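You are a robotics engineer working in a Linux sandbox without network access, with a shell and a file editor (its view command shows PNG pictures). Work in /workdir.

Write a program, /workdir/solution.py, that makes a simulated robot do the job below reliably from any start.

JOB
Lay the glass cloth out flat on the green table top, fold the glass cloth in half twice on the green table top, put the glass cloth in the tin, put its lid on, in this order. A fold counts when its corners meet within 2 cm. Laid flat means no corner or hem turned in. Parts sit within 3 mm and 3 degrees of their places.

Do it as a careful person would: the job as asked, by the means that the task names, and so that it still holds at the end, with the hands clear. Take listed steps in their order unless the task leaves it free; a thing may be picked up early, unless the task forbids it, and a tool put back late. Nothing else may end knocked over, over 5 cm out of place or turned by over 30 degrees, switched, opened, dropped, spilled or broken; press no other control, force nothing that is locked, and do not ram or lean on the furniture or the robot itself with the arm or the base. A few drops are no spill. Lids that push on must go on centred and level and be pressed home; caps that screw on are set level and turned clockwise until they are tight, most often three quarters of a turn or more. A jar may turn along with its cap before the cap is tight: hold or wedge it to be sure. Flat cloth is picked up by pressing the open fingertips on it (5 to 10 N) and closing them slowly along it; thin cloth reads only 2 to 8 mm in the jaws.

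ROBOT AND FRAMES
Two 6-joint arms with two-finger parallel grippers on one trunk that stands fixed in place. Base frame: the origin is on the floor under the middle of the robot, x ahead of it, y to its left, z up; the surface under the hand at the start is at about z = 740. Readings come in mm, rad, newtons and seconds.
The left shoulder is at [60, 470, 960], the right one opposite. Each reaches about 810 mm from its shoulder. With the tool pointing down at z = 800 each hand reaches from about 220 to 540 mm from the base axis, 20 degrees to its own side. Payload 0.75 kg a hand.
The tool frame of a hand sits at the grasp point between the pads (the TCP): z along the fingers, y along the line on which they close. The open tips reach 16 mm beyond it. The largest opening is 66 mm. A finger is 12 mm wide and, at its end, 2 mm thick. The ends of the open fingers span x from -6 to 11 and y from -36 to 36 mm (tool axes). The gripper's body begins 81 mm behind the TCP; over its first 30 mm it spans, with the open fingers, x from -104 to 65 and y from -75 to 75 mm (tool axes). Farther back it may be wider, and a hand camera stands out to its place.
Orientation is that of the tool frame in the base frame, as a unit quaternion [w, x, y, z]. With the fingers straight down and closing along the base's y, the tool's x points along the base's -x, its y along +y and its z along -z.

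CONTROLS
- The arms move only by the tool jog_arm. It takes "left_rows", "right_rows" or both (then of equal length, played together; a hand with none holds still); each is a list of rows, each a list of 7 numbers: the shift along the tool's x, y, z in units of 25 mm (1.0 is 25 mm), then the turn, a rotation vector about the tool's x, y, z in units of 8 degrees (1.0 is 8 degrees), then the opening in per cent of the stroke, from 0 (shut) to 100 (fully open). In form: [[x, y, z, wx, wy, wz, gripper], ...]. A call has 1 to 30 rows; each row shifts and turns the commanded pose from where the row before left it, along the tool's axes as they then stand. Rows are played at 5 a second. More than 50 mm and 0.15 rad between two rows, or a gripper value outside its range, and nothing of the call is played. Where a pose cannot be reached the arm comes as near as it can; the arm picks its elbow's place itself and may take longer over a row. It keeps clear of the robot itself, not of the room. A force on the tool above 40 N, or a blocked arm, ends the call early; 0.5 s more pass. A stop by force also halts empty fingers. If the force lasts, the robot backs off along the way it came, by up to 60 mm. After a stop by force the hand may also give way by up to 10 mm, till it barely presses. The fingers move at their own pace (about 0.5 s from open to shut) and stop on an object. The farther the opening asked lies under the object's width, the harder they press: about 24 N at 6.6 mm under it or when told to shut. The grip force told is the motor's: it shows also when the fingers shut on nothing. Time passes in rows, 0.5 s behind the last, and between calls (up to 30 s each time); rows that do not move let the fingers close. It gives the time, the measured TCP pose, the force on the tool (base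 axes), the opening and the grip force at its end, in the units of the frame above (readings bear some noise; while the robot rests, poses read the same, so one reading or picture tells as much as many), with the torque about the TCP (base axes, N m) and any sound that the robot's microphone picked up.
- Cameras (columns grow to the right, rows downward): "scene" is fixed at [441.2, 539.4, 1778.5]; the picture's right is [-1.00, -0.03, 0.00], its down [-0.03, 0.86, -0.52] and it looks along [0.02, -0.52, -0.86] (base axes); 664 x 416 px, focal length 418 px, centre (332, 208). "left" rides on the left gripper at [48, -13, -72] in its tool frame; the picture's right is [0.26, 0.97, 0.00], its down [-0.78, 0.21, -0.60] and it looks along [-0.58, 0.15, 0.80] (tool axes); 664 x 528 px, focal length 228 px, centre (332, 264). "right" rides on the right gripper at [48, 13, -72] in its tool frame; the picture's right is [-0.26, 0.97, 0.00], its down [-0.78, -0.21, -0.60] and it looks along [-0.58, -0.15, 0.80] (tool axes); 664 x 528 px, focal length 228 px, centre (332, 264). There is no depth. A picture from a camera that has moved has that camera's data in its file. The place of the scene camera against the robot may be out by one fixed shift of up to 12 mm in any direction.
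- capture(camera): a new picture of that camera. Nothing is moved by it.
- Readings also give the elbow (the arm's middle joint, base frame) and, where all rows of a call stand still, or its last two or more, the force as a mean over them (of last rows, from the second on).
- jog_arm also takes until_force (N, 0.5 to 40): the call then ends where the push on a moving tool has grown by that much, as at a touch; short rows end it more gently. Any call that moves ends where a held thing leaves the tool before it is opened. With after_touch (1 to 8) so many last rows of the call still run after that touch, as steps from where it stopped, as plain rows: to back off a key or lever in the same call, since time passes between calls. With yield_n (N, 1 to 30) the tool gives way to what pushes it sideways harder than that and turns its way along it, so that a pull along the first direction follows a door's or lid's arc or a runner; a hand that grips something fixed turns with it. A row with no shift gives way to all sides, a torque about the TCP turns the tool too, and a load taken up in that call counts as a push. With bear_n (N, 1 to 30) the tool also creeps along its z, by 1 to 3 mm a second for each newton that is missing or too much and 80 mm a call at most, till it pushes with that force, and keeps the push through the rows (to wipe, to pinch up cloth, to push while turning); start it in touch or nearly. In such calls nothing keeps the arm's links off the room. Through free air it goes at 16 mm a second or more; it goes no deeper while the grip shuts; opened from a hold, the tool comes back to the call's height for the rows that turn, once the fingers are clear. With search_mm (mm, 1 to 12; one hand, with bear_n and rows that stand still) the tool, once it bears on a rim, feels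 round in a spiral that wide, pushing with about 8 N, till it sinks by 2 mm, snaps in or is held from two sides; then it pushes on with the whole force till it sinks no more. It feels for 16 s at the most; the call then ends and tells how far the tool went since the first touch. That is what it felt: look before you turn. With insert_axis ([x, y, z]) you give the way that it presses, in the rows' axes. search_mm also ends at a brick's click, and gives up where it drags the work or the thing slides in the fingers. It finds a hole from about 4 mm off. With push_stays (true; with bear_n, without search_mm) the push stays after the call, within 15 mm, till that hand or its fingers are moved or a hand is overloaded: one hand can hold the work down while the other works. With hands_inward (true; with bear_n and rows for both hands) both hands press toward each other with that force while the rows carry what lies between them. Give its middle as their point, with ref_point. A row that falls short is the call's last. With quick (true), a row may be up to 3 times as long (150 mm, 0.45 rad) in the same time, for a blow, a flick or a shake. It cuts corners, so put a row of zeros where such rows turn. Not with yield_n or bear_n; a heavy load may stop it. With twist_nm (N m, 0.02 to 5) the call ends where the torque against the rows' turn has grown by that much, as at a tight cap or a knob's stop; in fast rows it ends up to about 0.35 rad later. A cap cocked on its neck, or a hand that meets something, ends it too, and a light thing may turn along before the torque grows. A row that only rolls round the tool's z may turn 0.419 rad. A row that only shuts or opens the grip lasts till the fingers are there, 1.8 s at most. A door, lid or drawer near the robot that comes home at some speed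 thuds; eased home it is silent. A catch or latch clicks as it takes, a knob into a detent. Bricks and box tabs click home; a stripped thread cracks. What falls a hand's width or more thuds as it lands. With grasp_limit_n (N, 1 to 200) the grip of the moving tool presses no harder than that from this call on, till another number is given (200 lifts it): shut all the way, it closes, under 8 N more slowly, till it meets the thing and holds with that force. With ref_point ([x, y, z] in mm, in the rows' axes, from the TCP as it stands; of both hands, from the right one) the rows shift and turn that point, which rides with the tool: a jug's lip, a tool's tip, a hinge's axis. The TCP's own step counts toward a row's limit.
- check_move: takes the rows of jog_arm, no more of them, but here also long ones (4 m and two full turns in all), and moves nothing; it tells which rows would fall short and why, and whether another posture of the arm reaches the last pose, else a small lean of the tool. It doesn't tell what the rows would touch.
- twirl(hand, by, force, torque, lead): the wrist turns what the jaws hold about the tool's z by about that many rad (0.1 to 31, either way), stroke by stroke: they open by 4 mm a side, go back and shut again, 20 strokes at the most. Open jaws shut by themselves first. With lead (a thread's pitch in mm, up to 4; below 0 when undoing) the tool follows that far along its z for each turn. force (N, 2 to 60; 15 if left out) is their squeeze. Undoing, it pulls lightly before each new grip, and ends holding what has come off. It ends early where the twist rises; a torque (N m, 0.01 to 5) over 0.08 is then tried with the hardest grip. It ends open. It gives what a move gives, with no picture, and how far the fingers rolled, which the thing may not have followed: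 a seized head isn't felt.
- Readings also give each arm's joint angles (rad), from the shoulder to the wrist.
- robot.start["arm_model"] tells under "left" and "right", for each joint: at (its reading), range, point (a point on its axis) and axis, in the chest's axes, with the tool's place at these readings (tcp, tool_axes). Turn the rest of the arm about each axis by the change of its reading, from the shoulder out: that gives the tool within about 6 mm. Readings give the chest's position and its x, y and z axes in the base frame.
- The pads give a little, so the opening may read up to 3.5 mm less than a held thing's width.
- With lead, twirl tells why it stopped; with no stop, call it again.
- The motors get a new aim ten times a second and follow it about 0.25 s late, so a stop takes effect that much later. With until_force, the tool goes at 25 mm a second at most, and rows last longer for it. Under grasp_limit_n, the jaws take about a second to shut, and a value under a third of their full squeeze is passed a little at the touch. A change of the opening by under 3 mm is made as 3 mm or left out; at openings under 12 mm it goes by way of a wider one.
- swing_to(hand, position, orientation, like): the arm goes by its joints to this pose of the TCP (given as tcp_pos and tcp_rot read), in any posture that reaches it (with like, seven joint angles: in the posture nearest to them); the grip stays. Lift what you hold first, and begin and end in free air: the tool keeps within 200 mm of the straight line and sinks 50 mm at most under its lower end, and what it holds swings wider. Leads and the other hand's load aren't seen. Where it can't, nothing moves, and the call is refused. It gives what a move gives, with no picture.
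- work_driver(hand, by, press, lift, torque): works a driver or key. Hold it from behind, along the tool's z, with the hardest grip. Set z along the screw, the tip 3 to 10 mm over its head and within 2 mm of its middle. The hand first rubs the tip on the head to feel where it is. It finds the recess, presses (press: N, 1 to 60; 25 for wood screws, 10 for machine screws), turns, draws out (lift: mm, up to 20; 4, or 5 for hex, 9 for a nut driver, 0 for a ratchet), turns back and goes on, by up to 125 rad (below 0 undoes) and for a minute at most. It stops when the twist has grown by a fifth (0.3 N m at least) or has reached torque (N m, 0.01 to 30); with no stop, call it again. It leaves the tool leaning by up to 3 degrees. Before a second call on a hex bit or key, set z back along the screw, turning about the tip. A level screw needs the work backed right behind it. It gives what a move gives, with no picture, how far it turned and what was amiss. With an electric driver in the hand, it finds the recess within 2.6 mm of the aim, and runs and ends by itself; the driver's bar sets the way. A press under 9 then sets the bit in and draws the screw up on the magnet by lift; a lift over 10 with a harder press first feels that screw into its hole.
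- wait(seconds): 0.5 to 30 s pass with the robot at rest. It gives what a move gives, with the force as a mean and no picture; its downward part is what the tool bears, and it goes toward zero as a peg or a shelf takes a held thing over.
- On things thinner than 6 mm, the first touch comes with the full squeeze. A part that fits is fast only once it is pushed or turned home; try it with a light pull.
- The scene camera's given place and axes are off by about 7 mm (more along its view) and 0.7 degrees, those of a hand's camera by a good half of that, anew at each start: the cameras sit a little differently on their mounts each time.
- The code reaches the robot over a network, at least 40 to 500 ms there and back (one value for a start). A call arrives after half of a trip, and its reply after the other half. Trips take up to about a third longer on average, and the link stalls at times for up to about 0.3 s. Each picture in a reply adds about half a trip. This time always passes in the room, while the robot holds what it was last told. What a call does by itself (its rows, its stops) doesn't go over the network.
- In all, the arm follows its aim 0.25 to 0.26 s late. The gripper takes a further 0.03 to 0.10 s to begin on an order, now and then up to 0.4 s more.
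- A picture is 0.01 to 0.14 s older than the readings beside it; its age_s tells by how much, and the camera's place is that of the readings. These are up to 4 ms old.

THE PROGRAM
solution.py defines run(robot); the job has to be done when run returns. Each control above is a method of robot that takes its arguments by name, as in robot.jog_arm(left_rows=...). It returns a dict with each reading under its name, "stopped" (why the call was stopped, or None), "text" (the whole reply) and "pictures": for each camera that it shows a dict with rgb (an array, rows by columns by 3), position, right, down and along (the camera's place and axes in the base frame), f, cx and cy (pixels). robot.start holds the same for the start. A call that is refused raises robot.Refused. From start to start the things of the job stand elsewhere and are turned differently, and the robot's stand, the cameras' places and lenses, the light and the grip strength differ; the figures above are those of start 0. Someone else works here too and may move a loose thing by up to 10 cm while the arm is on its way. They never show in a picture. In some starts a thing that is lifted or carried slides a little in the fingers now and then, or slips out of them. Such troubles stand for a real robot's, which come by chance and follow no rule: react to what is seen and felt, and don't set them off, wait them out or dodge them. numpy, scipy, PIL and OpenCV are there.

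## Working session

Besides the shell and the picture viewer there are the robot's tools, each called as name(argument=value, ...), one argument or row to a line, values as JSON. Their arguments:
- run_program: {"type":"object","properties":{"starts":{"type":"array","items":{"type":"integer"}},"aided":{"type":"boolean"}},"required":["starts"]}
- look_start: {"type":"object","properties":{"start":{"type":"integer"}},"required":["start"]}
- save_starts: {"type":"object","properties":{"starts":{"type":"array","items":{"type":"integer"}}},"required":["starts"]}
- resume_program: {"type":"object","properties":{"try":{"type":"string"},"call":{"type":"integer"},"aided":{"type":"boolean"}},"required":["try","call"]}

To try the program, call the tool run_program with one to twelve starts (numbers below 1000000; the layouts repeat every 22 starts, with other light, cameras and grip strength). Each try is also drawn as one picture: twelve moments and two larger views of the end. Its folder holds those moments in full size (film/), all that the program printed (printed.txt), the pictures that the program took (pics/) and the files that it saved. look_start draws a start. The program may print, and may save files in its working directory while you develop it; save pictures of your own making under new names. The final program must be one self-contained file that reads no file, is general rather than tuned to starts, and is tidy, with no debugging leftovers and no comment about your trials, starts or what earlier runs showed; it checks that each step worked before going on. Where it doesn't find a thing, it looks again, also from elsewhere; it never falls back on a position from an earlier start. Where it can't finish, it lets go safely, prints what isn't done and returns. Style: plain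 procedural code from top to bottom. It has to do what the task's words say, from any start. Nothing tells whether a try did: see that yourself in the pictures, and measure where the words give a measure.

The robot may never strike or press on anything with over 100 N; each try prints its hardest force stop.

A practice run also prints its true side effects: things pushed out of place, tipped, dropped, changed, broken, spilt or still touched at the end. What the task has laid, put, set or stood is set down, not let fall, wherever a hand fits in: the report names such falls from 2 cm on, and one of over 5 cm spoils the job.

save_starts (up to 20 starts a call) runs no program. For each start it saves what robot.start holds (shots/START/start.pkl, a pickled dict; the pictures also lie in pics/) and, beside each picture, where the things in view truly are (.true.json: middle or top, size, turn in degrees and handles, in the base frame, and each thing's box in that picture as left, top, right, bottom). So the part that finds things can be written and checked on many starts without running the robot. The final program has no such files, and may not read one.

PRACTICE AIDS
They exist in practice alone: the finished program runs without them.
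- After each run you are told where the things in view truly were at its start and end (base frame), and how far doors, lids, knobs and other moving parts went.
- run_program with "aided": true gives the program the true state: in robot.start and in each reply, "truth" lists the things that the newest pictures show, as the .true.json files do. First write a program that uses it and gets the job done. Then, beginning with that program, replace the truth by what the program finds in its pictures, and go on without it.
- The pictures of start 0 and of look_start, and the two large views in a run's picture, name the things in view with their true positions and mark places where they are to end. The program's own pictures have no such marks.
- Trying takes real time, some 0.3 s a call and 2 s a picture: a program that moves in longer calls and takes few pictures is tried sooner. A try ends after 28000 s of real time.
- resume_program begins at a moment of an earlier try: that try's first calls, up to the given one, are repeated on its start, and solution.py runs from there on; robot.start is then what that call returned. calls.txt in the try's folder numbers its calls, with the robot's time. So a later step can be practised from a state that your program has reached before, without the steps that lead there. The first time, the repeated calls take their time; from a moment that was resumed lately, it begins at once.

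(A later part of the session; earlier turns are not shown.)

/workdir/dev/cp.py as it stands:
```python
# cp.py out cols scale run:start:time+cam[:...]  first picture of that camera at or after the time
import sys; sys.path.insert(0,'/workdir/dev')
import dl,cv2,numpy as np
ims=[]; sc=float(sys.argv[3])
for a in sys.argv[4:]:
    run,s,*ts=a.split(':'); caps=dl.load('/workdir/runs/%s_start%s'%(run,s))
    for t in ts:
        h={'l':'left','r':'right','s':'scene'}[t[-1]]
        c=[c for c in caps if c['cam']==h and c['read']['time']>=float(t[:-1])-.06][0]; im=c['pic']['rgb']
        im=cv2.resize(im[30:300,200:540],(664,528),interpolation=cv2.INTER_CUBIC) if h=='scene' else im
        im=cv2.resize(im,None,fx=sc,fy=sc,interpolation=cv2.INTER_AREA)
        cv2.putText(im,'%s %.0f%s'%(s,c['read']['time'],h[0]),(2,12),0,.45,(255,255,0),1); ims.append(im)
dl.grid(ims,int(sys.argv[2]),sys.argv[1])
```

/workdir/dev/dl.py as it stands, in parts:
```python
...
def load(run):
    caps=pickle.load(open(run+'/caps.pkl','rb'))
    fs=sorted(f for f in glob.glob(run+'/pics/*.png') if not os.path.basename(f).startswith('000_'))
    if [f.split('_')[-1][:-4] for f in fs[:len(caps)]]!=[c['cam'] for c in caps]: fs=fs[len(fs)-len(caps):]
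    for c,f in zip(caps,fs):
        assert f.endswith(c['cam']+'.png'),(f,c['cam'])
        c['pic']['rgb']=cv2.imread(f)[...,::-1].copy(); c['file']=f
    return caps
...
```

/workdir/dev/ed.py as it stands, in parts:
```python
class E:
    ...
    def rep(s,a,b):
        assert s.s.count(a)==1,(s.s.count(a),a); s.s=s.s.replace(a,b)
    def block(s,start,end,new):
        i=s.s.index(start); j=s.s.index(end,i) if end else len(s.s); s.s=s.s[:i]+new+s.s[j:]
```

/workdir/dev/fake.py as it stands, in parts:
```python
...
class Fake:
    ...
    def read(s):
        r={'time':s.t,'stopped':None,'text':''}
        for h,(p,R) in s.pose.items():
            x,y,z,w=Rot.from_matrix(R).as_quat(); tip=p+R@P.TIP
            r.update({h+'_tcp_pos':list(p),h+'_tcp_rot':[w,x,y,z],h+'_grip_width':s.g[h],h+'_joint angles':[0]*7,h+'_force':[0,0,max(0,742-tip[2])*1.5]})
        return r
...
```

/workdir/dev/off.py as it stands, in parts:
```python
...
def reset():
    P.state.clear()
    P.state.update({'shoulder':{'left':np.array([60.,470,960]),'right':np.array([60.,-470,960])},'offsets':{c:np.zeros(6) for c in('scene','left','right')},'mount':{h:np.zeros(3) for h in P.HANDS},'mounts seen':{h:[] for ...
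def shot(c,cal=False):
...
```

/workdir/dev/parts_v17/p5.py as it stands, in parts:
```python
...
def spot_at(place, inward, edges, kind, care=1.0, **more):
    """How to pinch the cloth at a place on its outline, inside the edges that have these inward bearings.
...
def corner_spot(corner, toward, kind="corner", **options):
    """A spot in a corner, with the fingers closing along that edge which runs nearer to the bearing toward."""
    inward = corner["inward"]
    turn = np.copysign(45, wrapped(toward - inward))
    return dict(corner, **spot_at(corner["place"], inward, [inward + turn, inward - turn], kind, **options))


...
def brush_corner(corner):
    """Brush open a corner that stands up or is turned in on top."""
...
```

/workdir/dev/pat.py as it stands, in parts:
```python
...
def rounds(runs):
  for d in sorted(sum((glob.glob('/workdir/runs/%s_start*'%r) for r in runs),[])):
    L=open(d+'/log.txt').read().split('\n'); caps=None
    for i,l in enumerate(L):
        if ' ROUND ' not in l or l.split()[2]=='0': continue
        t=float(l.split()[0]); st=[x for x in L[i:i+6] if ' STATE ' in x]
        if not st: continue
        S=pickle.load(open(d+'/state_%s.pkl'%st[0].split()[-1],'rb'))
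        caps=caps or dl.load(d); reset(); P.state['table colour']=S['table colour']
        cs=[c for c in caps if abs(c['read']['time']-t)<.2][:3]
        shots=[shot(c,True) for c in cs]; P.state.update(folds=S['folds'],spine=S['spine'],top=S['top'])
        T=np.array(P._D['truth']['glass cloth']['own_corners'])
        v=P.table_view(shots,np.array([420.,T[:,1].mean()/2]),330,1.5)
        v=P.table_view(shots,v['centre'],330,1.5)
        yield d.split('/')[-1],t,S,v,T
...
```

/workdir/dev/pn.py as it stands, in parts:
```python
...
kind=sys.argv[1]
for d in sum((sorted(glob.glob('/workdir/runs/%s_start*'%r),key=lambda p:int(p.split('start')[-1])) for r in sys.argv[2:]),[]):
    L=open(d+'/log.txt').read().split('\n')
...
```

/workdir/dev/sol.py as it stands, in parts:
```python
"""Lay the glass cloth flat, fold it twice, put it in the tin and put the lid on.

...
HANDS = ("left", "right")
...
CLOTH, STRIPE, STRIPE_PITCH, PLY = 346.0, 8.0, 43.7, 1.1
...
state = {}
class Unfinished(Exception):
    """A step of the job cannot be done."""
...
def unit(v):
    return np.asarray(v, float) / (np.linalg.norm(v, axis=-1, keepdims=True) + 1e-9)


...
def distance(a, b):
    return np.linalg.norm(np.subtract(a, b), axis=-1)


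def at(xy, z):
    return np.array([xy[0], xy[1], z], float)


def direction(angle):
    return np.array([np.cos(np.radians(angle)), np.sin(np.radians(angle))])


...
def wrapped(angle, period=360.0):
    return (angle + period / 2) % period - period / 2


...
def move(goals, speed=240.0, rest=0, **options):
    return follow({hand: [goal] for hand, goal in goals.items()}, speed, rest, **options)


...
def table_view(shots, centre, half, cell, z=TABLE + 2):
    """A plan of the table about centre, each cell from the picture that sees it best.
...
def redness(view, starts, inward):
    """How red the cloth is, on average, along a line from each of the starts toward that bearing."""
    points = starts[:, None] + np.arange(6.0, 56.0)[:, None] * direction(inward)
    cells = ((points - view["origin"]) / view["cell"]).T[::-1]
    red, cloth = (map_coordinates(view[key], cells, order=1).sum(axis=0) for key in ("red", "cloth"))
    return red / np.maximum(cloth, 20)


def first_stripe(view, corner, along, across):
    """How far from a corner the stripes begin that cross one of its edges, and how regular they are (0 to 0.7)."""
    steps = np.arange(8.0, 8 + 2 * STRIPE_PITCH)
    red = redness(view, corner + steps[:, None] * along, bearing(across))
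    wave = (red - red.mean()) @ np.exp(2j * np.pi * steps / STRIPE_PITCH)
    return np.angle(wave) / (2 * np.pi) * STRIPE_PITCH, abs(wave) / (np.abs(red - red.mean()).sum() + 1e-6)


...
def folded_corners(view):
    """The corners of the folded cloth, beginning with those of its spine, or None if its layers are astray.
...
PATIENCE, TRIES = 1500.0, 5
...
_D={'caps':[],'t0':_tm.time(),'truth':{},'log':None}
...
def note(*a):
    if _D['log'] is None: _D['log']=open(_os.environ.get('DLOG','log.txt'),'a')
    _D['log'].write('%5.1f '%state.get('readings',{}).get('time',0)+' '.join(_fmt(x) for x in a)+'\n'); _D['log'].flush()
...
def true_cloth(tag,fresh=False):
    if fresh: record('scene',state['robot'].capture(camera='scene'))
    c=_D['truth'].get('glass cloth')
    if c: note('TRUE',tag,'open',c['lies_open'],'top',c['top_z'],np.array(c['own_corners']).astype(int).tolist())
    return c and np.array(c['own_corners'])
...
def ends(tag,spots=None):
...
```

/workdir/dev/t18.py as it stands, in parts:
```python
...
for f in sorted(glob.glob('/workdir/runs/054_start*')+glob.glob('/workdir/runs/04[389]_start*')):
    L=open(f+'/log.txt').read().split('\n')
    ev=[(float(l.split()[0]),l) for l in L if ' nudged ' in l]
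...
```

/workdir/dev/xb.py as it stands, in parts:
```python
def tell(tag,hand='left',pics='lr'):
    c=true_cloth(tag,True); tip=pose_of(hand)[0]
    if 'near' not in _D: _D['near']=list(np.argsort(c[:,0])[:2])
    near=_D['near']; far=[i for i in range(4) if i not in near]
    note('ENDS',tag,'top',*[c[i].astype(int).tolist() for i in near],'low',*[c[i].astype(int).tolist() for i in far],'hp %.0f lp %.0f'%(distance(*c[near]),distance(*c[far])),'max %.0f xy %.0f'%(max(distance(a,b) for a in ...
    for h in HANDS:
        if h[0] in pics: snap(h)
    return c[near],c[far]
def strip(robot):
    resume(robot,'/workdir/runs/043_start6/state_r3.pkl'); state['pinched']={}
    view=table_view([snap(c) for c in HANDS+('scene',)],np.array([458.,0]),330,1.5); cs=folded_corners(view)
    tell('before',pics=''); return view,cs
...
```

```bash
cd /workdir; PYTHONPATH=dev python3 - <<'E'
from ed import E
with E('p7') as e:
    e.rep('''np.percentile(np.abs(fit.fun), 75) < 0.8 * len(things) else None''','''np.percentile(np.abs(fit.fun), 75) < len(things) - 0.4 else None''')
with E('p5') as e:
    e.rep('"free": (2, 47.0, -14.0, (0.0, 14.0), 2.3, 8.0), "joined": (2, 47.0, -14.0, (0.0, 12.0), 0.5, 1.0),\n           "ear": (1, 12.0, 52.0, 0.0, -5.0, 1.0)}',
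          '"free": (2, 44.0, -14.0, (0.0, 14.0), 2.4, 8.0), "joined": (2, 44.0, -14.0, (0.0, 12.0), 0.5, 1.0)}\nBRUSH_OPENING = 12.0')
    e.rep('PINCHES["ear"][1] + part','BRUSH_OPENING + part')
    e.rep('''    if len(strokes) > 1: ends("brushed")  #D''','''    ends("brushed")  #D''')
    e.block('def brush_corner','def bluntness','')
    e.rep('''    is_square = all(corner["side"] > CLOTH - 5 - leeway and corner["bend"] < 7 + leeway for corner in corners)
''','''    is_square = all(corner["side"] > CLOTH - 5 - leeway and corner["bend"] < 7 + leeway
                    and corner["missing"] < 12 + leeway for corner in corners)
''')
    e.rep('''is a full square with straight hems, give''','''is a full square with straight hems and whole corners, give''')
    e.rep('''        move({hand: (at(places[hand] - 0.6 * (depths[hand] + 2) * unit(out[hand]), floor - depths[hand]), None, None)
              for hand in places}, speed=50, rest=3)
''','''        aims = {hand: at(places[hand] - 0.6 * (depths[hand] + 2) * unit(out[hand]), floor - depths[hand]) for hand in places}
        unhindered = move({hand: (aim, None, None) for hand, aim in aims.items()}, speed=50, rest=3)
''')
    e.rep('''        if not weak:
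            break
        for hand in weak:''','''        if not weak or not unhindered:
            break
        for hand in weak:''')
with E('p6') as e:
    e.rep('GRIP_DEPTH = 47.0','GRIP_DEPTH = 39.0')
    e.rep('PINCHES["ear"][1]','BRUSH_OPENING')
with E('p9') as e:
    e.rep('''    centre, spreads, leeway, tries, brushed = None, 0, 0, 0, False''','''    centre, spreads, leeway, tries = None, 0, 0, 0''')
    e.rep('''        ears = [corner for corner in square if corner["missing"] > 11 + leeway * brushed]
''','')
    e.rep('''        elif ears and not brushed:
            for corner in ears:
                brush_corner(corner)
            brushed = True
        elif square and not ears and plan''','''        elif square and plan''')
    e.rep('''spreads, tries, brushed, state["done"] = min(spreads + 1, 6), TRIES, False, 0''','''spreads, tries, state["done"] = min(spreads + 1, 6), TRIES, 0''')
E
grep -n "def bluntness" -B6 -A2 dev/parts/p5.py; dev/build.sh; cd dev; cat > t19.py <<'E'
from off import *
import re; P.note('x')
for f in sorted(sum([glob.glob('/workdir/runs/%s_start*'%r) for r in sys.argv[1:]],[])):
    L=open(f+'/log.txt').read().split('\n')
    ev=[(i,float(l.split()[0])) for i,l in enumerate(L) if ' ROUND 1 ' in l]
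    if not ev: continue
    caps=dl.load(f); reset(); [shot(c) for c in caps[:6]]
    for i,t in ev:
        tag=[l.split()[2] for l in L[i:i+8] if ' STATE ' in l][0]; S=pickle.load(open(f+'/state_%s.pkl'%tag,'rb'))
        cs=[c for c in caps if abs(c['read']['time']-t)<.06]; cs=[[c for c in cs if c['cam']==k][0] for k in('left','right','scene')]
        ss=[shot(c,True) for c in cs]; P.state.update(folds=1,spine=S['spine'])
        C=np.array(P._D['truth']['glass cloth']['own_corners'])
        v=P.table_view(ss,C[:,:2].mean(0)+80*P.direction(S['spine']),330,1.5)
        k=P.folded_corners(v)
        if not k: print(f[-11:],t,'no'); continue
        out=''
        for c in k[2:]:
            sp=P.corner_spot(c,P.state['spine']); e=sp['edges']
            a=P.first_stripe(v,c['place'],e[1],e[0]); b=P.first_stripe(v,c['place'],e[0],e[1])
            n=np.argsort(P.distance(C[:,:2],c['place']))[:2]; n=n[np.argsort(-C[n,2])]
            q=(C[n,:2]-c['place'])@e[::-1].T
            out+=' | ph %5.1f (%.2f) %5.1f (%.2f) miss %2.0f true %-9s %-9s dz %2.0f d %2.0f'%(*a,*b,c['missing'],q[0].round().astype(int),q[1].round().astype(int),C[n[0],2]-C[n[1],2],np.linalg.norm(C[n[0]]-C[n[1]]))
        print(f[-11:].replace('_start',':').strip('/'),'%3.0f'%t,'w %3.0f %3.0f'%(k[1]['side'],k[3]['side']),out,flush=True)
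E
(python3 t19.py 054 > /tmp/a1.txt 2>&1 &  python3 t19.py 049 048 > /tmp/a2.txt 2>&1; wait); cat /tmp/a1.txt /tmp/a2.txt
```

```text
445-    note("flat?", corners and [np.array([c[k] for c in corners]) for k in ("side", "missing", "bend")])  #D
446-    is_square = all(corner["side"] > CLOTH - 5 - leeway and corner["bend"] < 7 + leeway
447-                    and corner["missing"] < 12 + leeway for corner in corners)
448-    return corners if is_square else []
449-
450-
451:def bluntness(corner):
452-    return np.maximum(corner["angles"] - 95, 0).mean()
453-
054:42 226 w 180 179  | ph   5.3 (0.63)   7.6 (0.63) miss  3 true [5 5]     [2 2]     dz  2 d  5 | ph  -0.7 (0.64)   4.0 (0.62) miss  1 true [ 0 -3]   [-4 -4]   dz  5 d  6
054:42 252 w 178 180  | ph   0.9 (0.64)   5.9 (0.58) miss  0 true [1 5]     [-2  1]   dz  2 d  5 | ph   0.5 (0.63)   7.7 (0.66) miss  5 true [5 7]     [1 6]     dz  5 d  6
054:43 293 w 183 177  | ph   4.7 (0.67)  21.3 (0.66) miss  9 true [-1 15]   [ 6 -2]   dz  1 d 18 | ph   4.4 (0.61)   6.3 (0.64) miss  6 true [12  7]   [0 5]     dz 17 d 21
054:43 318 w 177 179  | ph   7.6 (0.70)  17.8 (0.66) miss 10 true [14 10]   [22 -7]   dz  1 d 19 | ph   3.9 (0.64)   1.1 (0.66) miss  0 true [ 7 -2]   [-4 -4]   dz 17 d 20
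054_start43 471.5 no
054:44 249 w 183 177  | ph   5.1 (0.64)   7.3 (0.63) miss  5 true [4 1]     [0 3]     dz  6 d  7 | ph  -1.6 (0.64)   2.7 (0.62) miss  3 true [ 8 -6]   [ 7 -7]   dz 10 d 10
054:44 276 w 184 183  | ph   2.6 (0.66)   6.5 (0.62) miss  2 true [7 0]     [3 2]     dz  6 d  7 | ph   0.2 (0.66)   5.8 (0.64) miss  6 true [3 2]     [2 0]     dz 10 d 10
054:45 160 w 177 179  | ph   7.1 (0.68) -18.5 (0.64) miss 14 true [ 5 20]   [16  0]   dz  2 d 23 | ph   6.5 (0.61)   7.7 (0.67) miss  5 true [10  1]   [-1 -1]   dz  4 d 12
054:45 280 w 175 179  | ph   5.7 (0.63) -20.5 (0.64) miss 16 true [18 -4]   [ 2 17]   dz  3 d 27 | ph   5.8 (0.62)   7.7 (0.66) miss  4 true [11 -1]   [-2 -2]   dz  1 d 13
054:45 299 w 179 182  | ph   6.2 (0.63) -16.5 (0.68) miss 15 true [22  7]   [ 6 29]   dz  5 d 27 | ph   3.9 (0.61)   7.1 (0.65) miss  2 true [8 6]     [-5  5]   dz  1 d 13
054:46 271 w 178 179  | ph   3.7 (0.62)   6.1 (0.61) miss  5 true [3 2]     [3 2]     dz  7 d  7 | ph  -0.8 (0.62)   6.0 (0.63) miss  3 true [ 6 10]   [-3 -1]   dz 15 d 21
054:46 291 w 180 179  | ph   3.0 (0.64)   7.3 (0.64) miss  6 true [3 7]     [2 6]     dz  6 d  6 | ph  -1.6 (0.62)   8.2 (0.66) miss  4 true [ 8 18]   [-1  5]   dz 17 d 23
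054:47 254 w 182 174  | ph  11.4 (0.67)   7.1 (0.65) miss  6 true [1 7]     [ 9 13]   dz  6 d 12 | ph  -2.3 (0.67)  16.7 (0.66) miss 11 true [ 3 29]   [10 14]   dz 16 d 23
054:47 275 w 181 171  | ph  14.2 (0.65)  16.2 (0.58) miss 15 true [8 8]     [16 14]   dz  6 d 12 | ph  -0.7 (0.69)  14.0 (0.63) miss 12 true [ 9 13]   [16 -2]   dz 15 d 22
054_start47 330.4 no
054:47 514 w 182 179  | ph   7.7 (0.61)  -1.3 (0.61) miss  2 true [26 30]   [-2  5]   dz 16 d 40 | ph  -1.8 (0.64)   5.1 (0.65) miss  7 true [ 1 18]   [ 4 13]   dz  9 d 11
054:47 534 w 179 175  | ph  10.5 (0.62)   4.6 (0.57) miss  9 true [31 29]   [4 3]     dz 17 d 41 | ph  -1.6 (0.67)   5.0 (0.57) miss 10 true [5 9]     [7 4]     dz 10 d 11
054:48 519 w 180 179  | ph   4.0 (0.64)   4.7 (0.62) miss  4 true [-1  2]   [-4  3]   dz 16 d 16 | ph  -2.2 (0.63)   5.4 (0.62) miss  5 true [2 6]     [1 3]     dz  2 d  4
054:48 541 w 176 178  | ph   8.0 (0.66)  11.4 (0.66) miss 11 true [11  1]   [9 4]     dz 16 d 17 | ph   2.6 (0.65)  14.1 (0.67) miss 16 true [ 6 12]   [5 9]     dz  2 d  4
054:49 250 w 178 184  | ph   8.7 (0.67)  -3.1 (0.63) miss  1 true [12 -2]   [ 1 -1]   dz  4 d 12 | ph  -1.5 (0.63)   4.6 (0.61) miss 11 true [ 2 14]   [ 3 13]   dz  9 d  9
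054:49 272 w 172 179  | ph   8.0 (0.64)  -1.9 (0.65) miss  3 true [15 -1]   [ 3 -1]   dz  4 d 13 | ph  -0.7 (0.65)   1.0 (0.66) miss 10 true [3 5]     [5 3]     dz  8 d  8
054:49 331 w 174 179  | ph   7.2 (0.64)  -1.6 (0.64) miss  4 true [10 -5]   [ 7 -3]   dz  4 d  5 | ph  -2.3 (0.65)  -1.3 (0.67) miss  7 true [3 2]     [4 0]     dz  8 d  8
054:49 380 w 175 180  | ph   8.2 (0.64)   0.1 (0.64) miss  6 true [10 -2]   [ 7 -1]   dz  4 d  5 | ph  -2.3 (0.65)  -0.6 (0.66) miss  8 true [3 2]     [3 0]     dz  8 d  8
054:49 430 w 174 180  | ph   4.4 (0.63)   0.9 (0.65) miss  5 true [6 0]     [ 7 -1]   dz  5 d  5 | ph  -1.6 (0.64)  -0.7 (0.66) miss  7 true [4 2]     [5 0]     dz  8 d  8
054:49 567 w 164 185  | ph   9.7 (0.39)   9.1 (0.43) miss 10 true [51 18]   [42 36]   dz  2 d 19 | ph   4.0 (0.66)   7.7 (0.64) miss  9 true [-4  4]   [7 2]     dz  9 d 14
054:57 263 w 180 180  | ph   5.2 (0.63)   7.1 (0.63) miss  5 true [-2  6]   [-4  6]   dz  2 d  3 | ph   1.5 (0.63)   7.7 (0.65) miss  7 true [10 14]   [6 9]     dz 17 d 18
054:57 284 w 179 175  | ph   9.6 (0.64)  15.4 (0.65) miss 15 true [10  6]   [9 7]     dz  2 d  2 | ph  -0.5 (0.66)  11.5 (0.66) miss 10 true [6 8]     [2 4]     dz 17 d 18
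054_start57 384.4 no
054:58 286 w 179 177  | ph  -0.5 (0.62)   8.1 (0.63) miss  6 true [10 13]   [2 9]     dz 12 d 15 | ph   2.8 (0.65)   2.4 (0.63) miss  4 true [0 2]     [0 1]     dz  2 d  2
054:58 309 w 174 178  | ph  -0.8 (0.63)   6.9 (0.66) miss  3 true [4 9]     [-4  5]   dz 12 d 14 | ph   4.4 (0.65)   4.0 (0.65) miss  9 true [13  6]   [12  4]   dz  2 d  3
054:60 594 w 177 177  | ph  -0.2 (0.64)   5.9 (0.64) miss  4 true [8 6]     [5 3]     dz  7 d  8 | ph   2.6 (0.64)   4.7 (0.63) miss  5 true [-3  8]   [ 6 10]   dz 10 d 14
048:0 262 w 178 179  | ph   5.2 (0.63)   6.4 (0.64) miss  6 true [4 4]     [2 4]     dz  4 d  4 | ph  -1.9 (0.64)   4.9 (0.62) miss  6 true [ 5 -1]   [ 6 -2]   dz  3 d  3
048:0 284 w 180 180  | ph   2.4 (0.62)   6.5 (0.62) miss  5 true [4 5]     [3 5]     dz  4 d  4 | ph  -1.4 (0.62)   5.8 (0.66) miss  7 true [3 4]     [4 2]     dz  2 d  3
048:1 202 w 180 178  | ph   6.1 (0.69)  15.8 (0.64) miss 11 true [ 0 10]   [10 -2]   dz  5 d 17 | ph   4.8 (0.63)   7.0 (0.65) miss  4 true [ 7 -2]   [ 1 -2]   dz  4 d  7
048:1 225 w 179 181  | ph   8.2 (0.71)  18.5 (0.66) miss 14 true [10 17]   [21  6]   dz  5 d 16 | ph   3.4 (0.64)   7.5 (0.67) miss  3 true [4 2]     [-3  1]   dz  4 d  8
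/048_start1 276.7 no
/048_start1 323.2 no
/048_start1 344.3 no
048:10 219 w 181 173  | ph   6.7 (0.63)   7.0 (0.62) miss  5 true [-3 10]   [1 7]     dz  1 d  5 | ph  -3.9 (0.63)   2.8 (0.64) miss  2 true [-2  2]   [ 3 -1]   dz  1 d  5
048:10 244 w 182 181  | ph   7.4 (0.63)   9.4 (0.66) miss  7 true [2 5]     [6 3]     dz  1 d  5 | ph  -1.1 (0.63)   8.6 (0.65) miss  7 true [6 4]     [10  2]   dz  1 d  5
048:11 209 w 177 181  | ph   6.1 (0.65)   6.7 (0.64) miss  7 true [7 9]     [3 9]     dz  3 d  5 | ph  -0.6 (0.65)   6.7 (0.64) miss  3 true [2 3]     [3 6]     dz  7 d  8
048:11 235 w 180 181  | ph   3.9 (0.66)   7.3 (0.66) miss  7 true [3 8]     [-2  8]   dz  3 d  6 | ph  -2.8 (0.66)   4.5 (0.64) miss  3 true [2 2]     [3 4]     dz  8 d  8
048:13 220 w 175 180  | ph   3.0 (0.63)   8.1 (0.62) miss  5 true [-4  7]   [3 8]     dz  4 d  9 | ph   6.2 (0.57)   8.2 (0.64) miss  7 true [18  8]   [8 5]     dz 11 d 15
048:13 240 w 172 184  | ph   3.0 (0.67)  10.7 (0.69) miss 10 true [1 8]     [8 8]     dz  3 d  8 | ph   5.5 (0.62)  12.9 (0.70) miss 11 true [13  9]   [3 7]     dz 10 d 14
048:2 389 w 177 183  | ph   2.9 (0.63)   3.1 (0.62) miss  4 true [ 4 -1]   [9 0]     dz  4 d  6 | ph   0.1 (0.65)   9.3 (0.70) miss  8 true [32 24]   [-1  7]   dz  8 d 38
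/048_start3 219.3 no
048:3 303 w 179 183  | ph   4.2 (0.61)   3.3 (0.62) miss  2 true [-3  3]   [-1  4]   dz  2 d  3 | ph   1.6 (0.63)  10.2 (0.62) miss  7 true [ 4 13]   [ 2 11]   dz  5 d  6
048:3 320 w 170 172  | ph   7.1 (0.65)  10.9 (0.63) miss 10 true [5 3]     [7 3]     dz  2 d  3 | ph  -0.5 (0.66)   5.8 (0.49) miss  6 true [6 0]     [ 3 -1]   dz  7 d  8
048:4 351 w 182 177  | ph   4.7 (0.64)   9.3 (0.61) miss  6 true [3 8]     [3 7]     dz  2 d  2 | ph  -3.4 (0.64)   2.0 (0.64) miss  2 true [ 2 -3]   [ 2 -3]   dz  2 d  2
048:4 378 w 183 184  | ph   3.7 (0.66)   6.5 (0.66) miss  3 true [1 4]     [1 3]     dz  2 d  2 | ph   0.4 (0.65)   7.8 (0.64) miss  8 true [8 7]     [8 6]     dz  2 d  2
048:6 256 w 178 180  | ph   4.8 (0.63)   4.2 (0.62) miss  3 true [1 4]     [0 4]     dz  6 d  6 | ph  -1.5 (0.64)   6.3 (0.64) miss  6 true [12  9]   [4 4]     dz  3 d 10
048:6 276 w 178 177  | ph   2.6 (0.64)   8.3 (0.65) miss  6 true [1 7]     [-1  7]   dz  7 d  7 | ph  -2.2 (0.66)   9.3 (0.67) miss 10 true [14 10]   [6 5]     dz  4 d 10
048:7 247 w 181 178  | ph   4.0 (0.62)   5.3 (0.62) miss  2 true [-3  0]   [-1  0]   dz  2 d  3 | ph   0.3 (0.63)   5.8 (0.63) miss  4 true [3 2]     [2 2]     dz  2 d  2
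048:7 270 w 176 178  | ph   3.7 (0.63)   3.0 (0.62) miss  4 true [2 1]     [4 2]     dz  1 d  2 | ph  -2.8 (0.65)   8.9 (0.66) miss  6 true [0 7]     [0 7]     dz  2 d  2
048:8 192 w 179 179  | ph   4.2 (0.63)   7.0 (0.63) miss  5 true [ 4 10]   [3 7]     dz  2 d  4 | ph  -0.3 (0.63)   7.2 (0.64) miss  5 true [8 9]     [-1  7]   dz 13 d 16
048:8 214 w 183 179  | ph   5.5 (0.64)  10.1 (0.64) miss  8 true [5 8]     [3 6]     dz  2 d  3 | ph  -0.4 (0.65)   9.6 (0.65) miss  7 true [8 8]     [0 5]     dz 13 d 16
048:9 271 w 179 181  | ph   2.9 (0.63)   4.3 (0.59) miss  3 true [-1  3]   [0 2]     dz  1 d  2 | ph   2.4 (0.65)   9.0 (0.63) miss  6 true [ 6 10]   [4 7]     dz  5 d  6
048:9 295 w 175 177  | ph   6.3 (0.64)  10.8 (0.67) miss  9 true [6 5]     [6 4]     dz  2 d  2 | ph  -2.6 (0.65)   8.3 (0.64) miss  4 true [4 1]     [ 2 -1]   dz  7 d  8
049:0 200 w 179 179  | ph   4.8 (0.63)   6.4 (0.62) miss  5 true [4 3]     [3 4]     dz  8 d  8 | ph  -0.0 (0.64)   4.8 (0.62) miss  3 true [7 3]     [ 3 -3]   dz 13 d 15
049:0 221 w 181 181  | ph   4.4 (0.64)   6.2 (0.63) miss  5 true [6 3]     [6 4]     dz  8 d  8 | ph  -0.5 (0.64)   3.2 (0.65) miss  2 true [4 4]     [ 1 -1]   dz 13 d 14
049:1 225 w 179 179  | ph   3.1 (0.65)   3.7 (0.63) miss  1 true [-1 -3]   [ 1 -4]   dz  2 d  3 | ph  -0.1 (0.63)   7.5 (0.65) miss  5 true [0 1]     [-2 -2]   dz  3 d  5
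049:1 247 w 179 181  | ph   6.1 (0.66)   5.6 (0.67) miss  4 true [10  6]   [12  5]   dz  2 d  3 | ph  -2.9 (0.66)   5.2 (0.66) miss  1 true [-6  4]   [-8  1]   dz  3 d  5
049:10 218 w 182 172  | ph   4.9 (0.63)   7.7 (0.63) miss  8 true [-1 12]   [-3 14]   dz  5 d  6 | ph  -3.7 (0.62)   4.3 (0.65) miss  3 true [2 2]     [2 0]     dz  7 d  7
049:10 243 w 181 183  | ph   7.8 (0.62)  10.8 (0.68) miss 11 true [7 7]     [5 9]     dz  5 d  6 | ph  -1.1 (0.63)  11.5 (0.65) miss  8 true [8 6]     [7 4]     dz  7 d  7
049:2 286 w 178 182  | ph   3.8 (0.64)   3.8 (0.63) miss  5 true [ 4 -1]   [9 1]     dz  6 d  8 | ph  -1.2 (0.65)   6.7 (0.67) miss  8 true [ 7 16]   [-2  7]   dz 16 d 20
049:2 311 w 177 179  | ph   4.8 (0.66)   6.8 (0.66) miss  7 true [8 5]     [13  8]   dz  7 d  9 | ph  -6.1 (0.56)   5.3 (0.64) miss  7 true [ 4 17]   [-5  9]   dz 16 d 20
049:3 229 w 181 177  | ph   5.4 (0.62)   7.0 (0.61) miss  4 true [-3  8]   [-3  7]   dz  2 d  2 | ph  -2.5 (0.63)   6.5 (0.63) miss  6 true [2 9]     [5 7]     dz  5 d  6
049:3 248 w 178 173  | ph   7.2 (0.65)  12.1 (0.66) miss  9 true [6 5]     [5 3]     dz  2 d  3 | ph  -2.2 (0.64)   5.3 (0.60) miss  8 true [6 0]     [ 9 -3]   dz  5 d  7
049:3 295 w 177 174  | ph  11.3 (0.64)   8.8 (0.66) miss  9 true [6 2]     [11  0]   dz  1 d  5 | ph  -5.2 (0.65)   2.3 (0.53) miss  2 true [ 8 -8]   [7 0]     dz  9 d 12
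049:3 341 w 177 174  | ph  10.7 (0.64)   8.8 (0.66) miss  8 true [4 2]     [10  0]   dz  1 d  6 | ph  -4.3 (0.62)   4.7 (0.56) miss  7 true [ 5 -2]   [7 0]     dz 10 d 10
049:3 390 w 177 173  | ph  11.0 (0.64)   9.3 (0.66) miss  9 true [5 3]     [10  1]   dz  1 d  6 | ph  -3.0 (0.63)   4.8 (0.60) miss  8 true [5 0]     [11  1]   dz 11 d 13
049:4 349 w 181 178  | ph   6.5 (0.64)   0.7 (0.61) miss  6 true [ 6 17]   [3 6]     dz  3 d 13 | ph  -3.7 (0.63)  -4.4 (0.62) miss  2 true [ 1 -4]   [ 2 -1]   dz  3 d  4
049:4 378 w 183 183  | ph   5.9 (0.67)   1.0 (0.59) miss  7 true [4 4]     [ 6 17]   dz  0 d 13 | ph  -1.5 (0.65)   1.1 (0.65) miss  5 true [7 2]     [9 4]     dz  4 d  5
049:5 240 w 179 180  | ph   3.6 (0.62)   5.7 (0.61) miss  4 true [7 4]     [7 6]     dz  6 d  6 | ph  -0.6 (0.63)   5.1 (0.62) miss  2 true [0 2]     [-1  3]   dz  2 d  2
049:5 261 w 184 184  | ph   4.7 (0.62)   5.4 (0.62) miss  4 true [4 0]     [4 2]     dz  6 d  6 | ph   0.2 (0.65)   7.0 (0.66) miss  4 true [4 1]     [2 2]     dz  2 d  3
049:6 206 w 179 180  | ph   5.5 (0.63)  -0.4 (0.62) miss  4 true [4 4]     [0 8]     dz  1 d  6 | ph  -2.7 (0.63)   0.4 (0.63) miss  5 true [1 5]     [5 6]     dz  8 d  9
049:6 229 w 178 177  | ph   6.0 (0.62)   3.8 (0.66) miss  9 true [4 6]     [ 1 10]   dz  0 d  6 | ph  -1.6 (0.63)  -0.9 (0.63) miss  8 true [6 3]     [9 4]     dz  9 d 10
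049:7 203 w 182 177  | ph   7.3 (0.64)   6.5 (0.63) miss  7 true [2 2]     [-2  6]   dz  3 d  7 | ph  -2.2 (0.65)  14.0 (0.63) miss  5 true [ 0 17]   [4 2]     dz  2 d 16
049:7 228 w 176 174  | ph   5.5 (0.63)   4.4 (0.55) miss  5 true [4 2]     [-1  7]   dz  3 d  8 | ph  -4.6 (0.67)  16.2 (0.67) miss  6 true [ 0 20]   [3 5]     dz  3 d 15
049:8 219 w 179 177  | ph   5.7 (0.64)   7.5 (0.63) miss  5 true [3 6]     [7 9]     dz  0 d  5 | ph  -0.7 (0.63)   5.0 (0.62) miss  3 true [0 3]     [0 3]     dz  3 d  3
049:8 238 w 184 179  | ph   4.8 (0.63)   9.5 (0.63) miss  6 true [2 4]     [7 6]     dz  0 d  5 | ph  -0.3 (0.66)  13.4 (0.66) miss 11 true [ 0 11]   [ 1 10]   dz  4 d  4
049:9 235 w 180 179  | ph   3.8 (0.63)   5.6 (0.61) miss  2 true [-4  6]   [2 6]     dz  2 d  6 | ph   2.1 (0.65)   5.3 (0.64) miss  4 true [9 7]     [3 5]     dz  5 d  8
049:9 260 w 177 175  | ph   3.8 (0.66)   6.8 (0.61) miss  4 true [-1  1]   [5 1]     dz  3 d  7 | ph   1.8 (0.64)   8.4 (0.65) miss  6 true [11  1]   [4 0]     dz  5 d  9
```

```bash
cd /workdir; grep -n -E "ROUND|grips|stripe|landing|closed|TRUE (taken|NOW)" runs/054_start45/log.txt | sed -n 1,60p | cut -c1-200; ls runs/054_start45/ | head -50
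```

```text
39: 27.6 ROUND 0 0 area 0.23
40: 27.6 TRUE NOW open 0.22 top 823.0 ((381 41 741) (388 -84 741) (502 -14 804) (493 113 742))
52: 40.0 landing left=[0.38 0.12 18.7]
59: 45.8 closed left=([7.8 3.3 2.13] 2.20)
72: 57.6 ROUND 0 1 area 0.31
73: 57.6 TRUE NOW open 0.30 top 797.0 ((294 154 741) (341 -48 741) (442 23 797) (443 171 741))
87: 66.3 landing left=[2.85 1.08 18.3] right=[-0.60 0.49 15.6]
102: 77.8 closed left=([8.8 -14.0 2.32] 1.60) right=([-1.27 4.4 -0.27] 5.4)
112: 84.2 landing right=[-0.60 1.50 20.1]
122: 91.7 closed right=([0.38 -1.82 -0.11] 2.00)
176:123.3 ROUND 0 2 area 1.04
177:123.3 TRUE NOW open 0.98 top 752.0 ((244 179 742) (264 -172 741) (610 -160 747) (595 189 742))
186:126.2 stripe -5.0 19.4 3.6
188:126.2 stripe -8.5 17.9 2.67
193:130.0 landing left=[-4.3 1.21 6.4] right=[-2.21 -1.45 6.9]
197:131.6 stripe 2.00 20.5 3.5
198:131.6 stripe 1.00 19.6 3.7
205:140.5 closed left=([1.05 1.00 2.03] 4.3) right=([-0.17 0.18 1.28] 4.7)
209:142.1 TRUE taken open 0.89 top 759.0 ((276 187 742) (271 -166 741) (589 -163 747) (574 190 742))
210:142.1 grips (2.30 2.30) 330.9
224:160.5 ROUND 1 2 area 0.53
225:160.5 TRUE NOW open 0.50 top 762.0 ((312 184 743) (290 -166 745) (288 -177 741) (291 174 741))
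242:168.7 landing left=[-1.56 3.7 10.9] right=[0.01 -1.93 11.0]
254:179.7 closed left=([3.1 -7.5 2.54] 4.5) right=([-0.22 11.5 1.28] 2.20)
285:202.9 ROUND 0 3 area 1.02
286:202.9 TRUE NOW open 0.96 top 768.0 ((263 189 741) (250 -164 741) (585 -177 749) (614 170 741))
300:211.5 landing left=[-0.42 -0.91 5.0] right=[1.33 -0.03 6.0]
312:222.7 closed left=([3.1 -10.6 4.6] 2.50) right=([5.2 8.9 2.96] 2.20)
346:246.8 ROUND 0 4 area 1.04
347:246.8 TRUE NOW open 0.99 top 751.0 ((265 190 741) (264 -162 742) (619 -161 741) (608 189 741))
356:249.6 stripe 0.50 15.4 3.8
358:249.6 stripe -4.0 18.1 2.64
363:253.4 landing left=[-1.50 0.95 6.1] right=[-4.6 -2.72 8.0]
367:255.0 stripe 0.00 16.3 3.8
368:255.0 stripe 2.50 19.6 3.4
375:260.2 closed left=([0.90 2.20 2.06] 2.30) right=([-0.97 -1.28 1.17] 2.30)
379:261.8 TRUE taken open 0.87 top 757.0 ((304 199 741) (277 -152 742) (598 -166 741) (595 185 741))
380:261.8 grips (2.30 2.30) 332.3
394:280.1 ROUND 1 4 area 0.53
395:280.1 TRUE NOW open 0.51 top 756.0 ((309 190 745) (288 -162 745) (287 -175 744) (287 174 748))
418:299.1 ROUND 1 4 area 0.53
419:299.1 TRUE NOW open 0.50 top 756.0 ((622 72 744) (283 70 745) (270 70 744) (605 93 749))
435:309.2 landing left=[1.12 1.29 7.2] right=[1.98 -0.11 9.1]
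443:313.1 landing left=[-2.47 0.48 5.8] right=[-0.20 2.80 10.9]
450:317.1 landing left=[1.29 -5.4 2.34] right=[-4.2 2.09 9.7]
460:327.7 closed left=([23.0 -0.33 2.91] 4.9) right=([19.8 -0.02 2.42] 7.0)
464:329.3 TRUE taken open 0.46 top 767.0 ((622 72 744) (302 60 764) (303 60 757) (605 93 749))
517:361.6 ROUND 2 4 area 0.27
518:361.6 TRUE NOW open 0.26 top 766.0 ((420 63 743) (403 74 745) (406 75 747) (401 85 744))
525:361.6 stripes ((12.1 0.60) (12.7 0.48)) -0.69 15.1 L 189.1 351.5
535:373.1 landing right=[-2.85 -1.90 6.4]
542:379.2 closed right=([-11.6 -2.16 2.62] 0.00)
550:385.4 landing right=[-1.98 -3.9 5.1]
558:392.2 closed right=([-10.2 -3.8 3.3] 1.60)
571:404.9 ROUND 0 5 area 0.27
572:404.9 TRUE NOW open 0.26 top 769.0 ((510 -79 743) (498 -69 745) (501 -69 747) (501 -58 744))
586:414.0 landing left=[1.13 1.14 5.4] right=[-0.56 -3.1 10.4]
598:424.6 closed left=([-0.45 -7.6 4.6] 7.0) right=([6.5 13.4 3.7] 6.8)
629:451.1 ROUND 0 6 area 0.28
630:451.1 TRUE NOW open 0.27 top 783.0 ((429 109 741) (370 140 746) (356 145 747) (410 109 743))
calls.txt
caps.pkl
d001_round.png
d002_survey.png
d003_hoverl.png
d004_round.png
d005_survey.png
d006_hoverl.png
d007_hoverr.png
d008_hoverr.png
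d009_round.png
d010_hoverl.png
d011_hoverr.png
d012_round.png
d013_survey.png
d014_hoverl.png
d015_hoverr.png
d016_round.png
d017_survey.png
d018_hoverl.png
d019_hoverr.png
d020_round.png
d021_hoverl.png
d022_hoverr.png
d023_round.png
d024_round.png
d025_hoverl.png
d026_hoverr.png
d027_lower.png
d028_round.png
d029_survey.png
d030_hoverr.png
d031_hoverr.png
d032_round.png
d033_survey.png
d034_hoverl.png
d035_hoverr.png
d036_round.png
d037_survey.png
d038_hoverl.png
d039_hoverr.png
d040_round.png
d041_survey.png
d042_hoverl.png
d043_round.png
d044_survey.png
d045_hoverl.png
d046_round.png
d047_survey.png
d048_hoverl.png
```

```bash
cd /workdir; python3 dev/cp.py a 3 0.9 054:45:160.5l:160.5r:280.1l 054:43:293.1l:293.1r 054:47:254.2r
```

```text
(no output)
```

View /workdir/view/a.png

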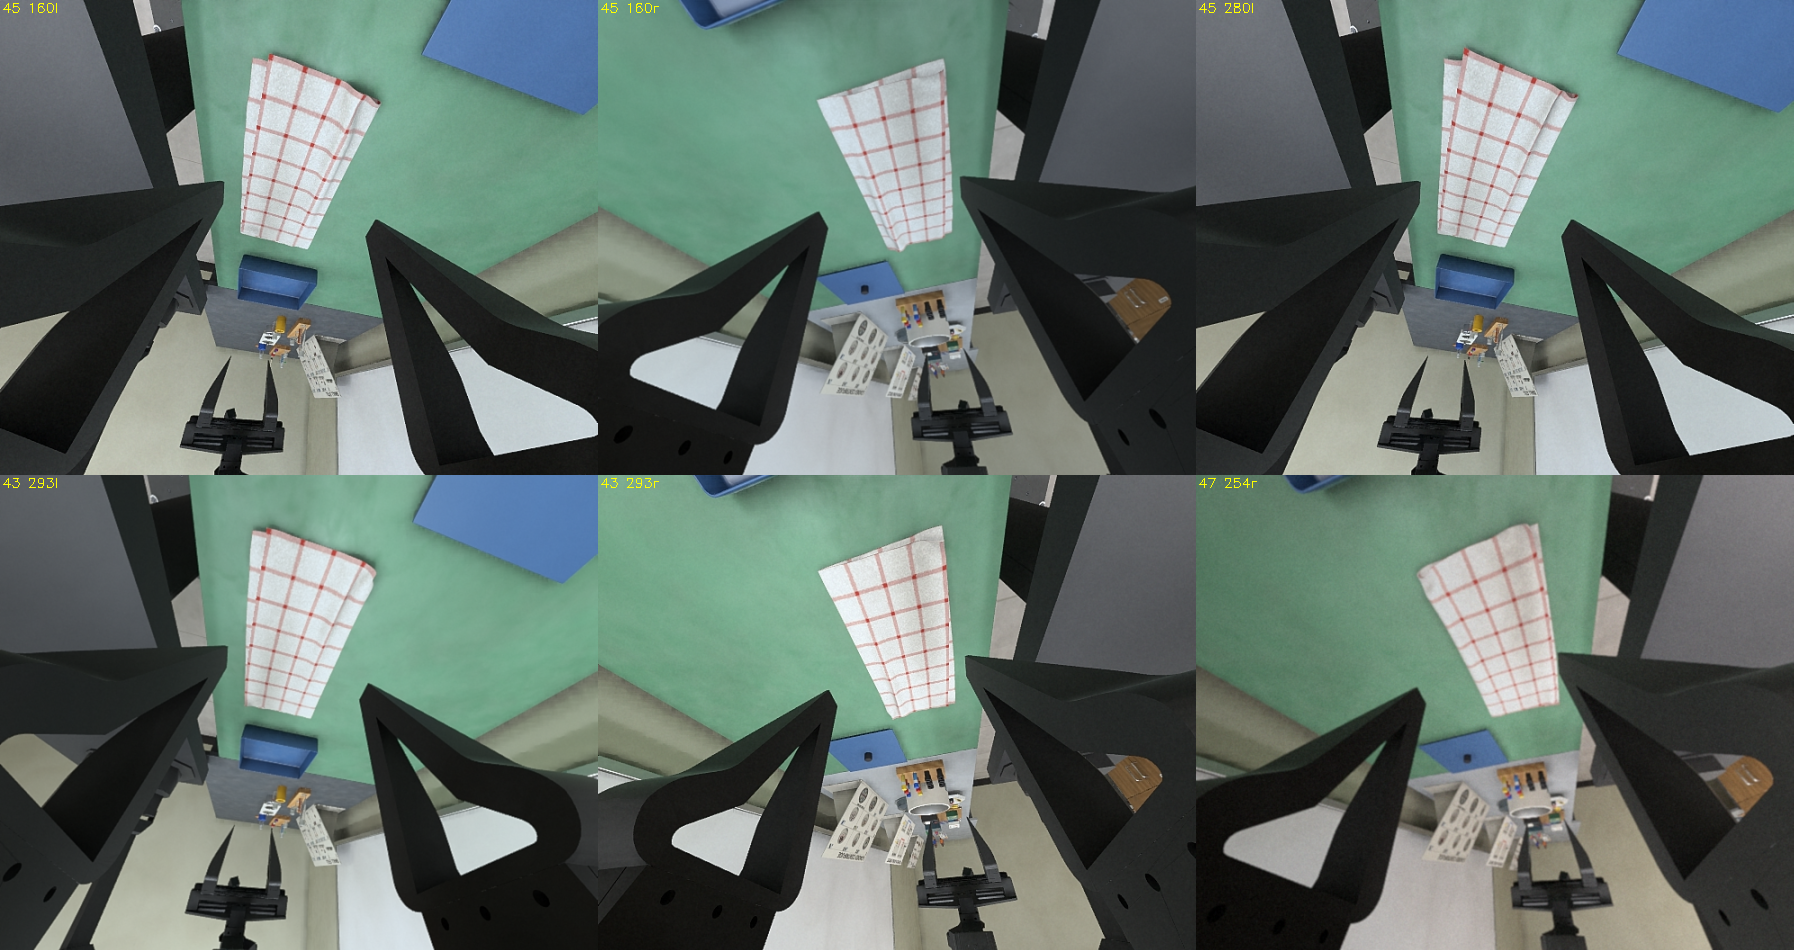

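```bash
cd /workdir; PYTHONPATH=dev python3 - <<'E'
from ed import E
with E('p5') as e:
    e.rep('''redness(view, place + STRIPE / 2 * spot["stripe"] + steps, spot["inward"])''','''redness(view, place + spot["to stripe"] + steps, spot["inward"])''')
with E('p6') as e:
    e.rep('''    return {"left": spot_at(left, across + 180, [across + 180], "sheet", care=5.0, stripe=stripe),
            "right": spot_at(right, across, [across], "sheet", care=5.0, stripe=stripe)}
''','''    return {hand: spot_at(place, inward, [inward], "sheet", care=5.0, stripe=stripe,
                          **{"to stripe": STRIPE / 2 * stripe - state["allowance"][hand] * along})
            for hand, place, inward in (("left", left, across + 180), ("right", right, across))}
''')
    e.rep('''def turn_strip(view):''','''def halves_meet(view, corners):
    """Whether the top half reaches to both open corners, as its stripes tell.

    Where it falls short, the hand on that side will pinch farther out the next time.
    """
    meet = True
    for hand, corner in zip(HANDS, corners[2:]):
        start = first_stripe(view, corner["place"], *corner_spot(corner, state["spine"])["edges"])[0]
        short = wrapped(start - 14, STRIPE_PITCH) + 8
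        note("HALVES", hand, short)  #D
        if short > 9.5:
            state["allowance"][hand] += 0.4 * short
            meet = False
    return meet


def turn_strip(view):''')
with E('p9') as e:
    e.rep('''        elif folded and state["folds"] == 1:
''','''        elif folded and state["folds"] == 1 and (tries > 1 or halves_meet(view, folded)):
''')
    e.rep('''"overshoot": 0.0,
''','''"overshoot": 0.0, "allowance": {hand: 0.0 for hand in HANDS},
''')
E
sed -i 's/"to stripe"\]/"to_stripe"]/' dev/parts/p5.py
PYTHONPATH=dev python3 - <<'E'
from ed import E
with E('p6') as e:
    e.rep('''**{"to stripe": STRIPE / 2 * stripe - state["allowance"][hand] * along})''','''to_stripe=STRIPE / 2 * stripe - state["allowance"][hand] * along)''')
E
cat > dev/x32.py <<'E'

_run,_fc,_hl=run,folded_corners,hand_lid_over
def folded_corners(view):
    r=_fc(view); c=true_cloth('chk')
    d=sorted(float(np.linalg.norm((c[i]-c[j]))) for i in range(4) for j in range(i))
    worst=d[1] if state['folds']==1 else d[5]; note('JUDGE',state['folds'],bool(r),worst)
    return r
def hand_lid_over():
    if state['readings']['time']>720: raise Unfinished('debug time limit')
    return _hl()
def run(robot):
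    _D['limit']=620
    _run(robot)
E
cp -r dev/parts dev/parts_v18; dev/build.sh; cat dev/t9.py | head -80; cd /tmp; timeout 300 python3 /workdir/dev/t9.py -35 2>&1 | tail -15
```

```text
import sys,os,time; sys.path.insert(0,'/workdir/dev')
import fake, sol as S, numpy as np
from fake import *
op,ol,oc=S.pinch,S.let_go,S.carry
V=os.environ.get('V')
def pin(spots,axes):
    f.held=7.5 if len(spots)==1 else 4.5; op(spots,axes); f.report('pinch')
def lg(h,*a,**k):
    f.report('end'); ol(h,*a,**k)
def ca(st,sp,**k):
    p,c=S.plan_carry(st,**k); r=oc(st,sp,**k)
    if V:
        for w in zip(*p.values()): print('      ',' | '.join(show(*x[:2]) for x in w))
    if c/len(st)>110 or f.bad or f.mingap<15: f.report('c %.0f'%(c/len(st)))
    return r
S.pinch,S.let_go,S.carry=pin,lg,ca; S.measure_tin=lambda *a:None; S.pairs=S.draw=S.dump_state=S.true_thing=S.closeup=S.ends=lambda *a:None
S.note=lambda *a:print(*a) if a[0] in('lay','slide','TRIAL') else None
S._fc=getattr(S,'_fc',S.folded_corners); S.to_middle_line=lambda *a:np.zeros(2); S.table_view=lambda *a:None; S.redness=lambda *a:np.zeros(3); S.lies_bare=lambda *a:True
def R(c,a,l,w):
    v=rect(-l/2,l/2,-w/2,w/2); v['outline']=v['outline']@S.about_z(a)[:2,:2].T+c; v['centre']=np.array(c); return v
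def prep(y0):
    global f
    f=setup(y0); S.state.update(failed=[],hung=0,pulls=0,done=0,lays=0,misses=0,folds=0,spine=0.); S.state['pinched']={}; print('==',y0)
    S.find=lambda s,k,n=None,l=0:(n,); S.state['top'][0,0]=210
    S.true_cloth=lambda *a:np.array([[0,0,900],[0,0,900],[1,0,0],[1,0,0.]])
    S.far_corner=lambda y:(np.array([S.FAR_END+float(os.environ.get('DX',0)),y+S.SIDE[S.state['free']]*87]),0.)
    S.state['free']='left'; S.depth_inside=lambda *a:None; S.first_stripe=lambda *a:(0.,.6)
    S.state['lid']=np.array([590.,y0+370,0]); return f
if __name__=='__main__':
  for y0 in [int(a) for a in sys.argv[1:]] or (-135,-85,-35,65,165):
    prep(y0); m=S.state['middle']
    S.fold_in_half(S.middle_spots(None,S.rectangle(R([427,m],0,350,350),0))); S.park(S.HANDS)
    S.state.update(folds=1,spine=0.); v=R([368,m],0,175,350); print(bool(S._fc(v)),S.state['spine'])
    c=S.turn_strip(v); f.report('slid'); print(S.state['spine'],c)
    S.park(S.HANDS)
    sp=S.end_spots(None,S._fc(R(c,0,350,175))); print(S.lift_end(sp), S.fold_again()); f.report('done')
    for sp,dx in ((180.,-110),):
        S.park(S.HANDS); S.state.update(folds=2,spine=sp); v=R(c+[dx,0],0,175,175); p=S._fc(v); fa,ce=S.runway(); S.slide(S.either_hand(v['centre'],S.wrapped(fa+180-sp)),v['centre'],ce-v['centre']); f.report('padslid')
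        p=S._fc(R(ce,fa,175,175)); print(S.draw_into_tin(S.spine_spot(p,0))); f.report('tin')
        for cx in (435,):
            for k in S.rectangle(R([cx,m],0,350,350),0):
                S.park(S.HANDS); t=S.state['readings'].get('time'); S.brush_corner(k); f.report('ear %s'%(k['place'].round()))
== -35
Traceback (most recent call last):
  File "/workdir/dev/t9.py", line 32, in <module>
    S.fold_in_half(S.middle_spots(None,S.rectangle(R([427,m],0,350,350),0))); S.park(S.HANDS)
                   ~~~~~~~~~~~~~~^^^^^^^^^^^^^^^^^^^^^^^^^^^^^^^^^^^^^^^^^^
  File "/workdir/dev/sol.py", line 1650, in middle_spots
    to_stripe=STRIPE / 2 * stripe - state["allowance"][hand] * along)
                                    ~~~~~^^^^^^^^^^^^^
KeyError: 'allowance'
```

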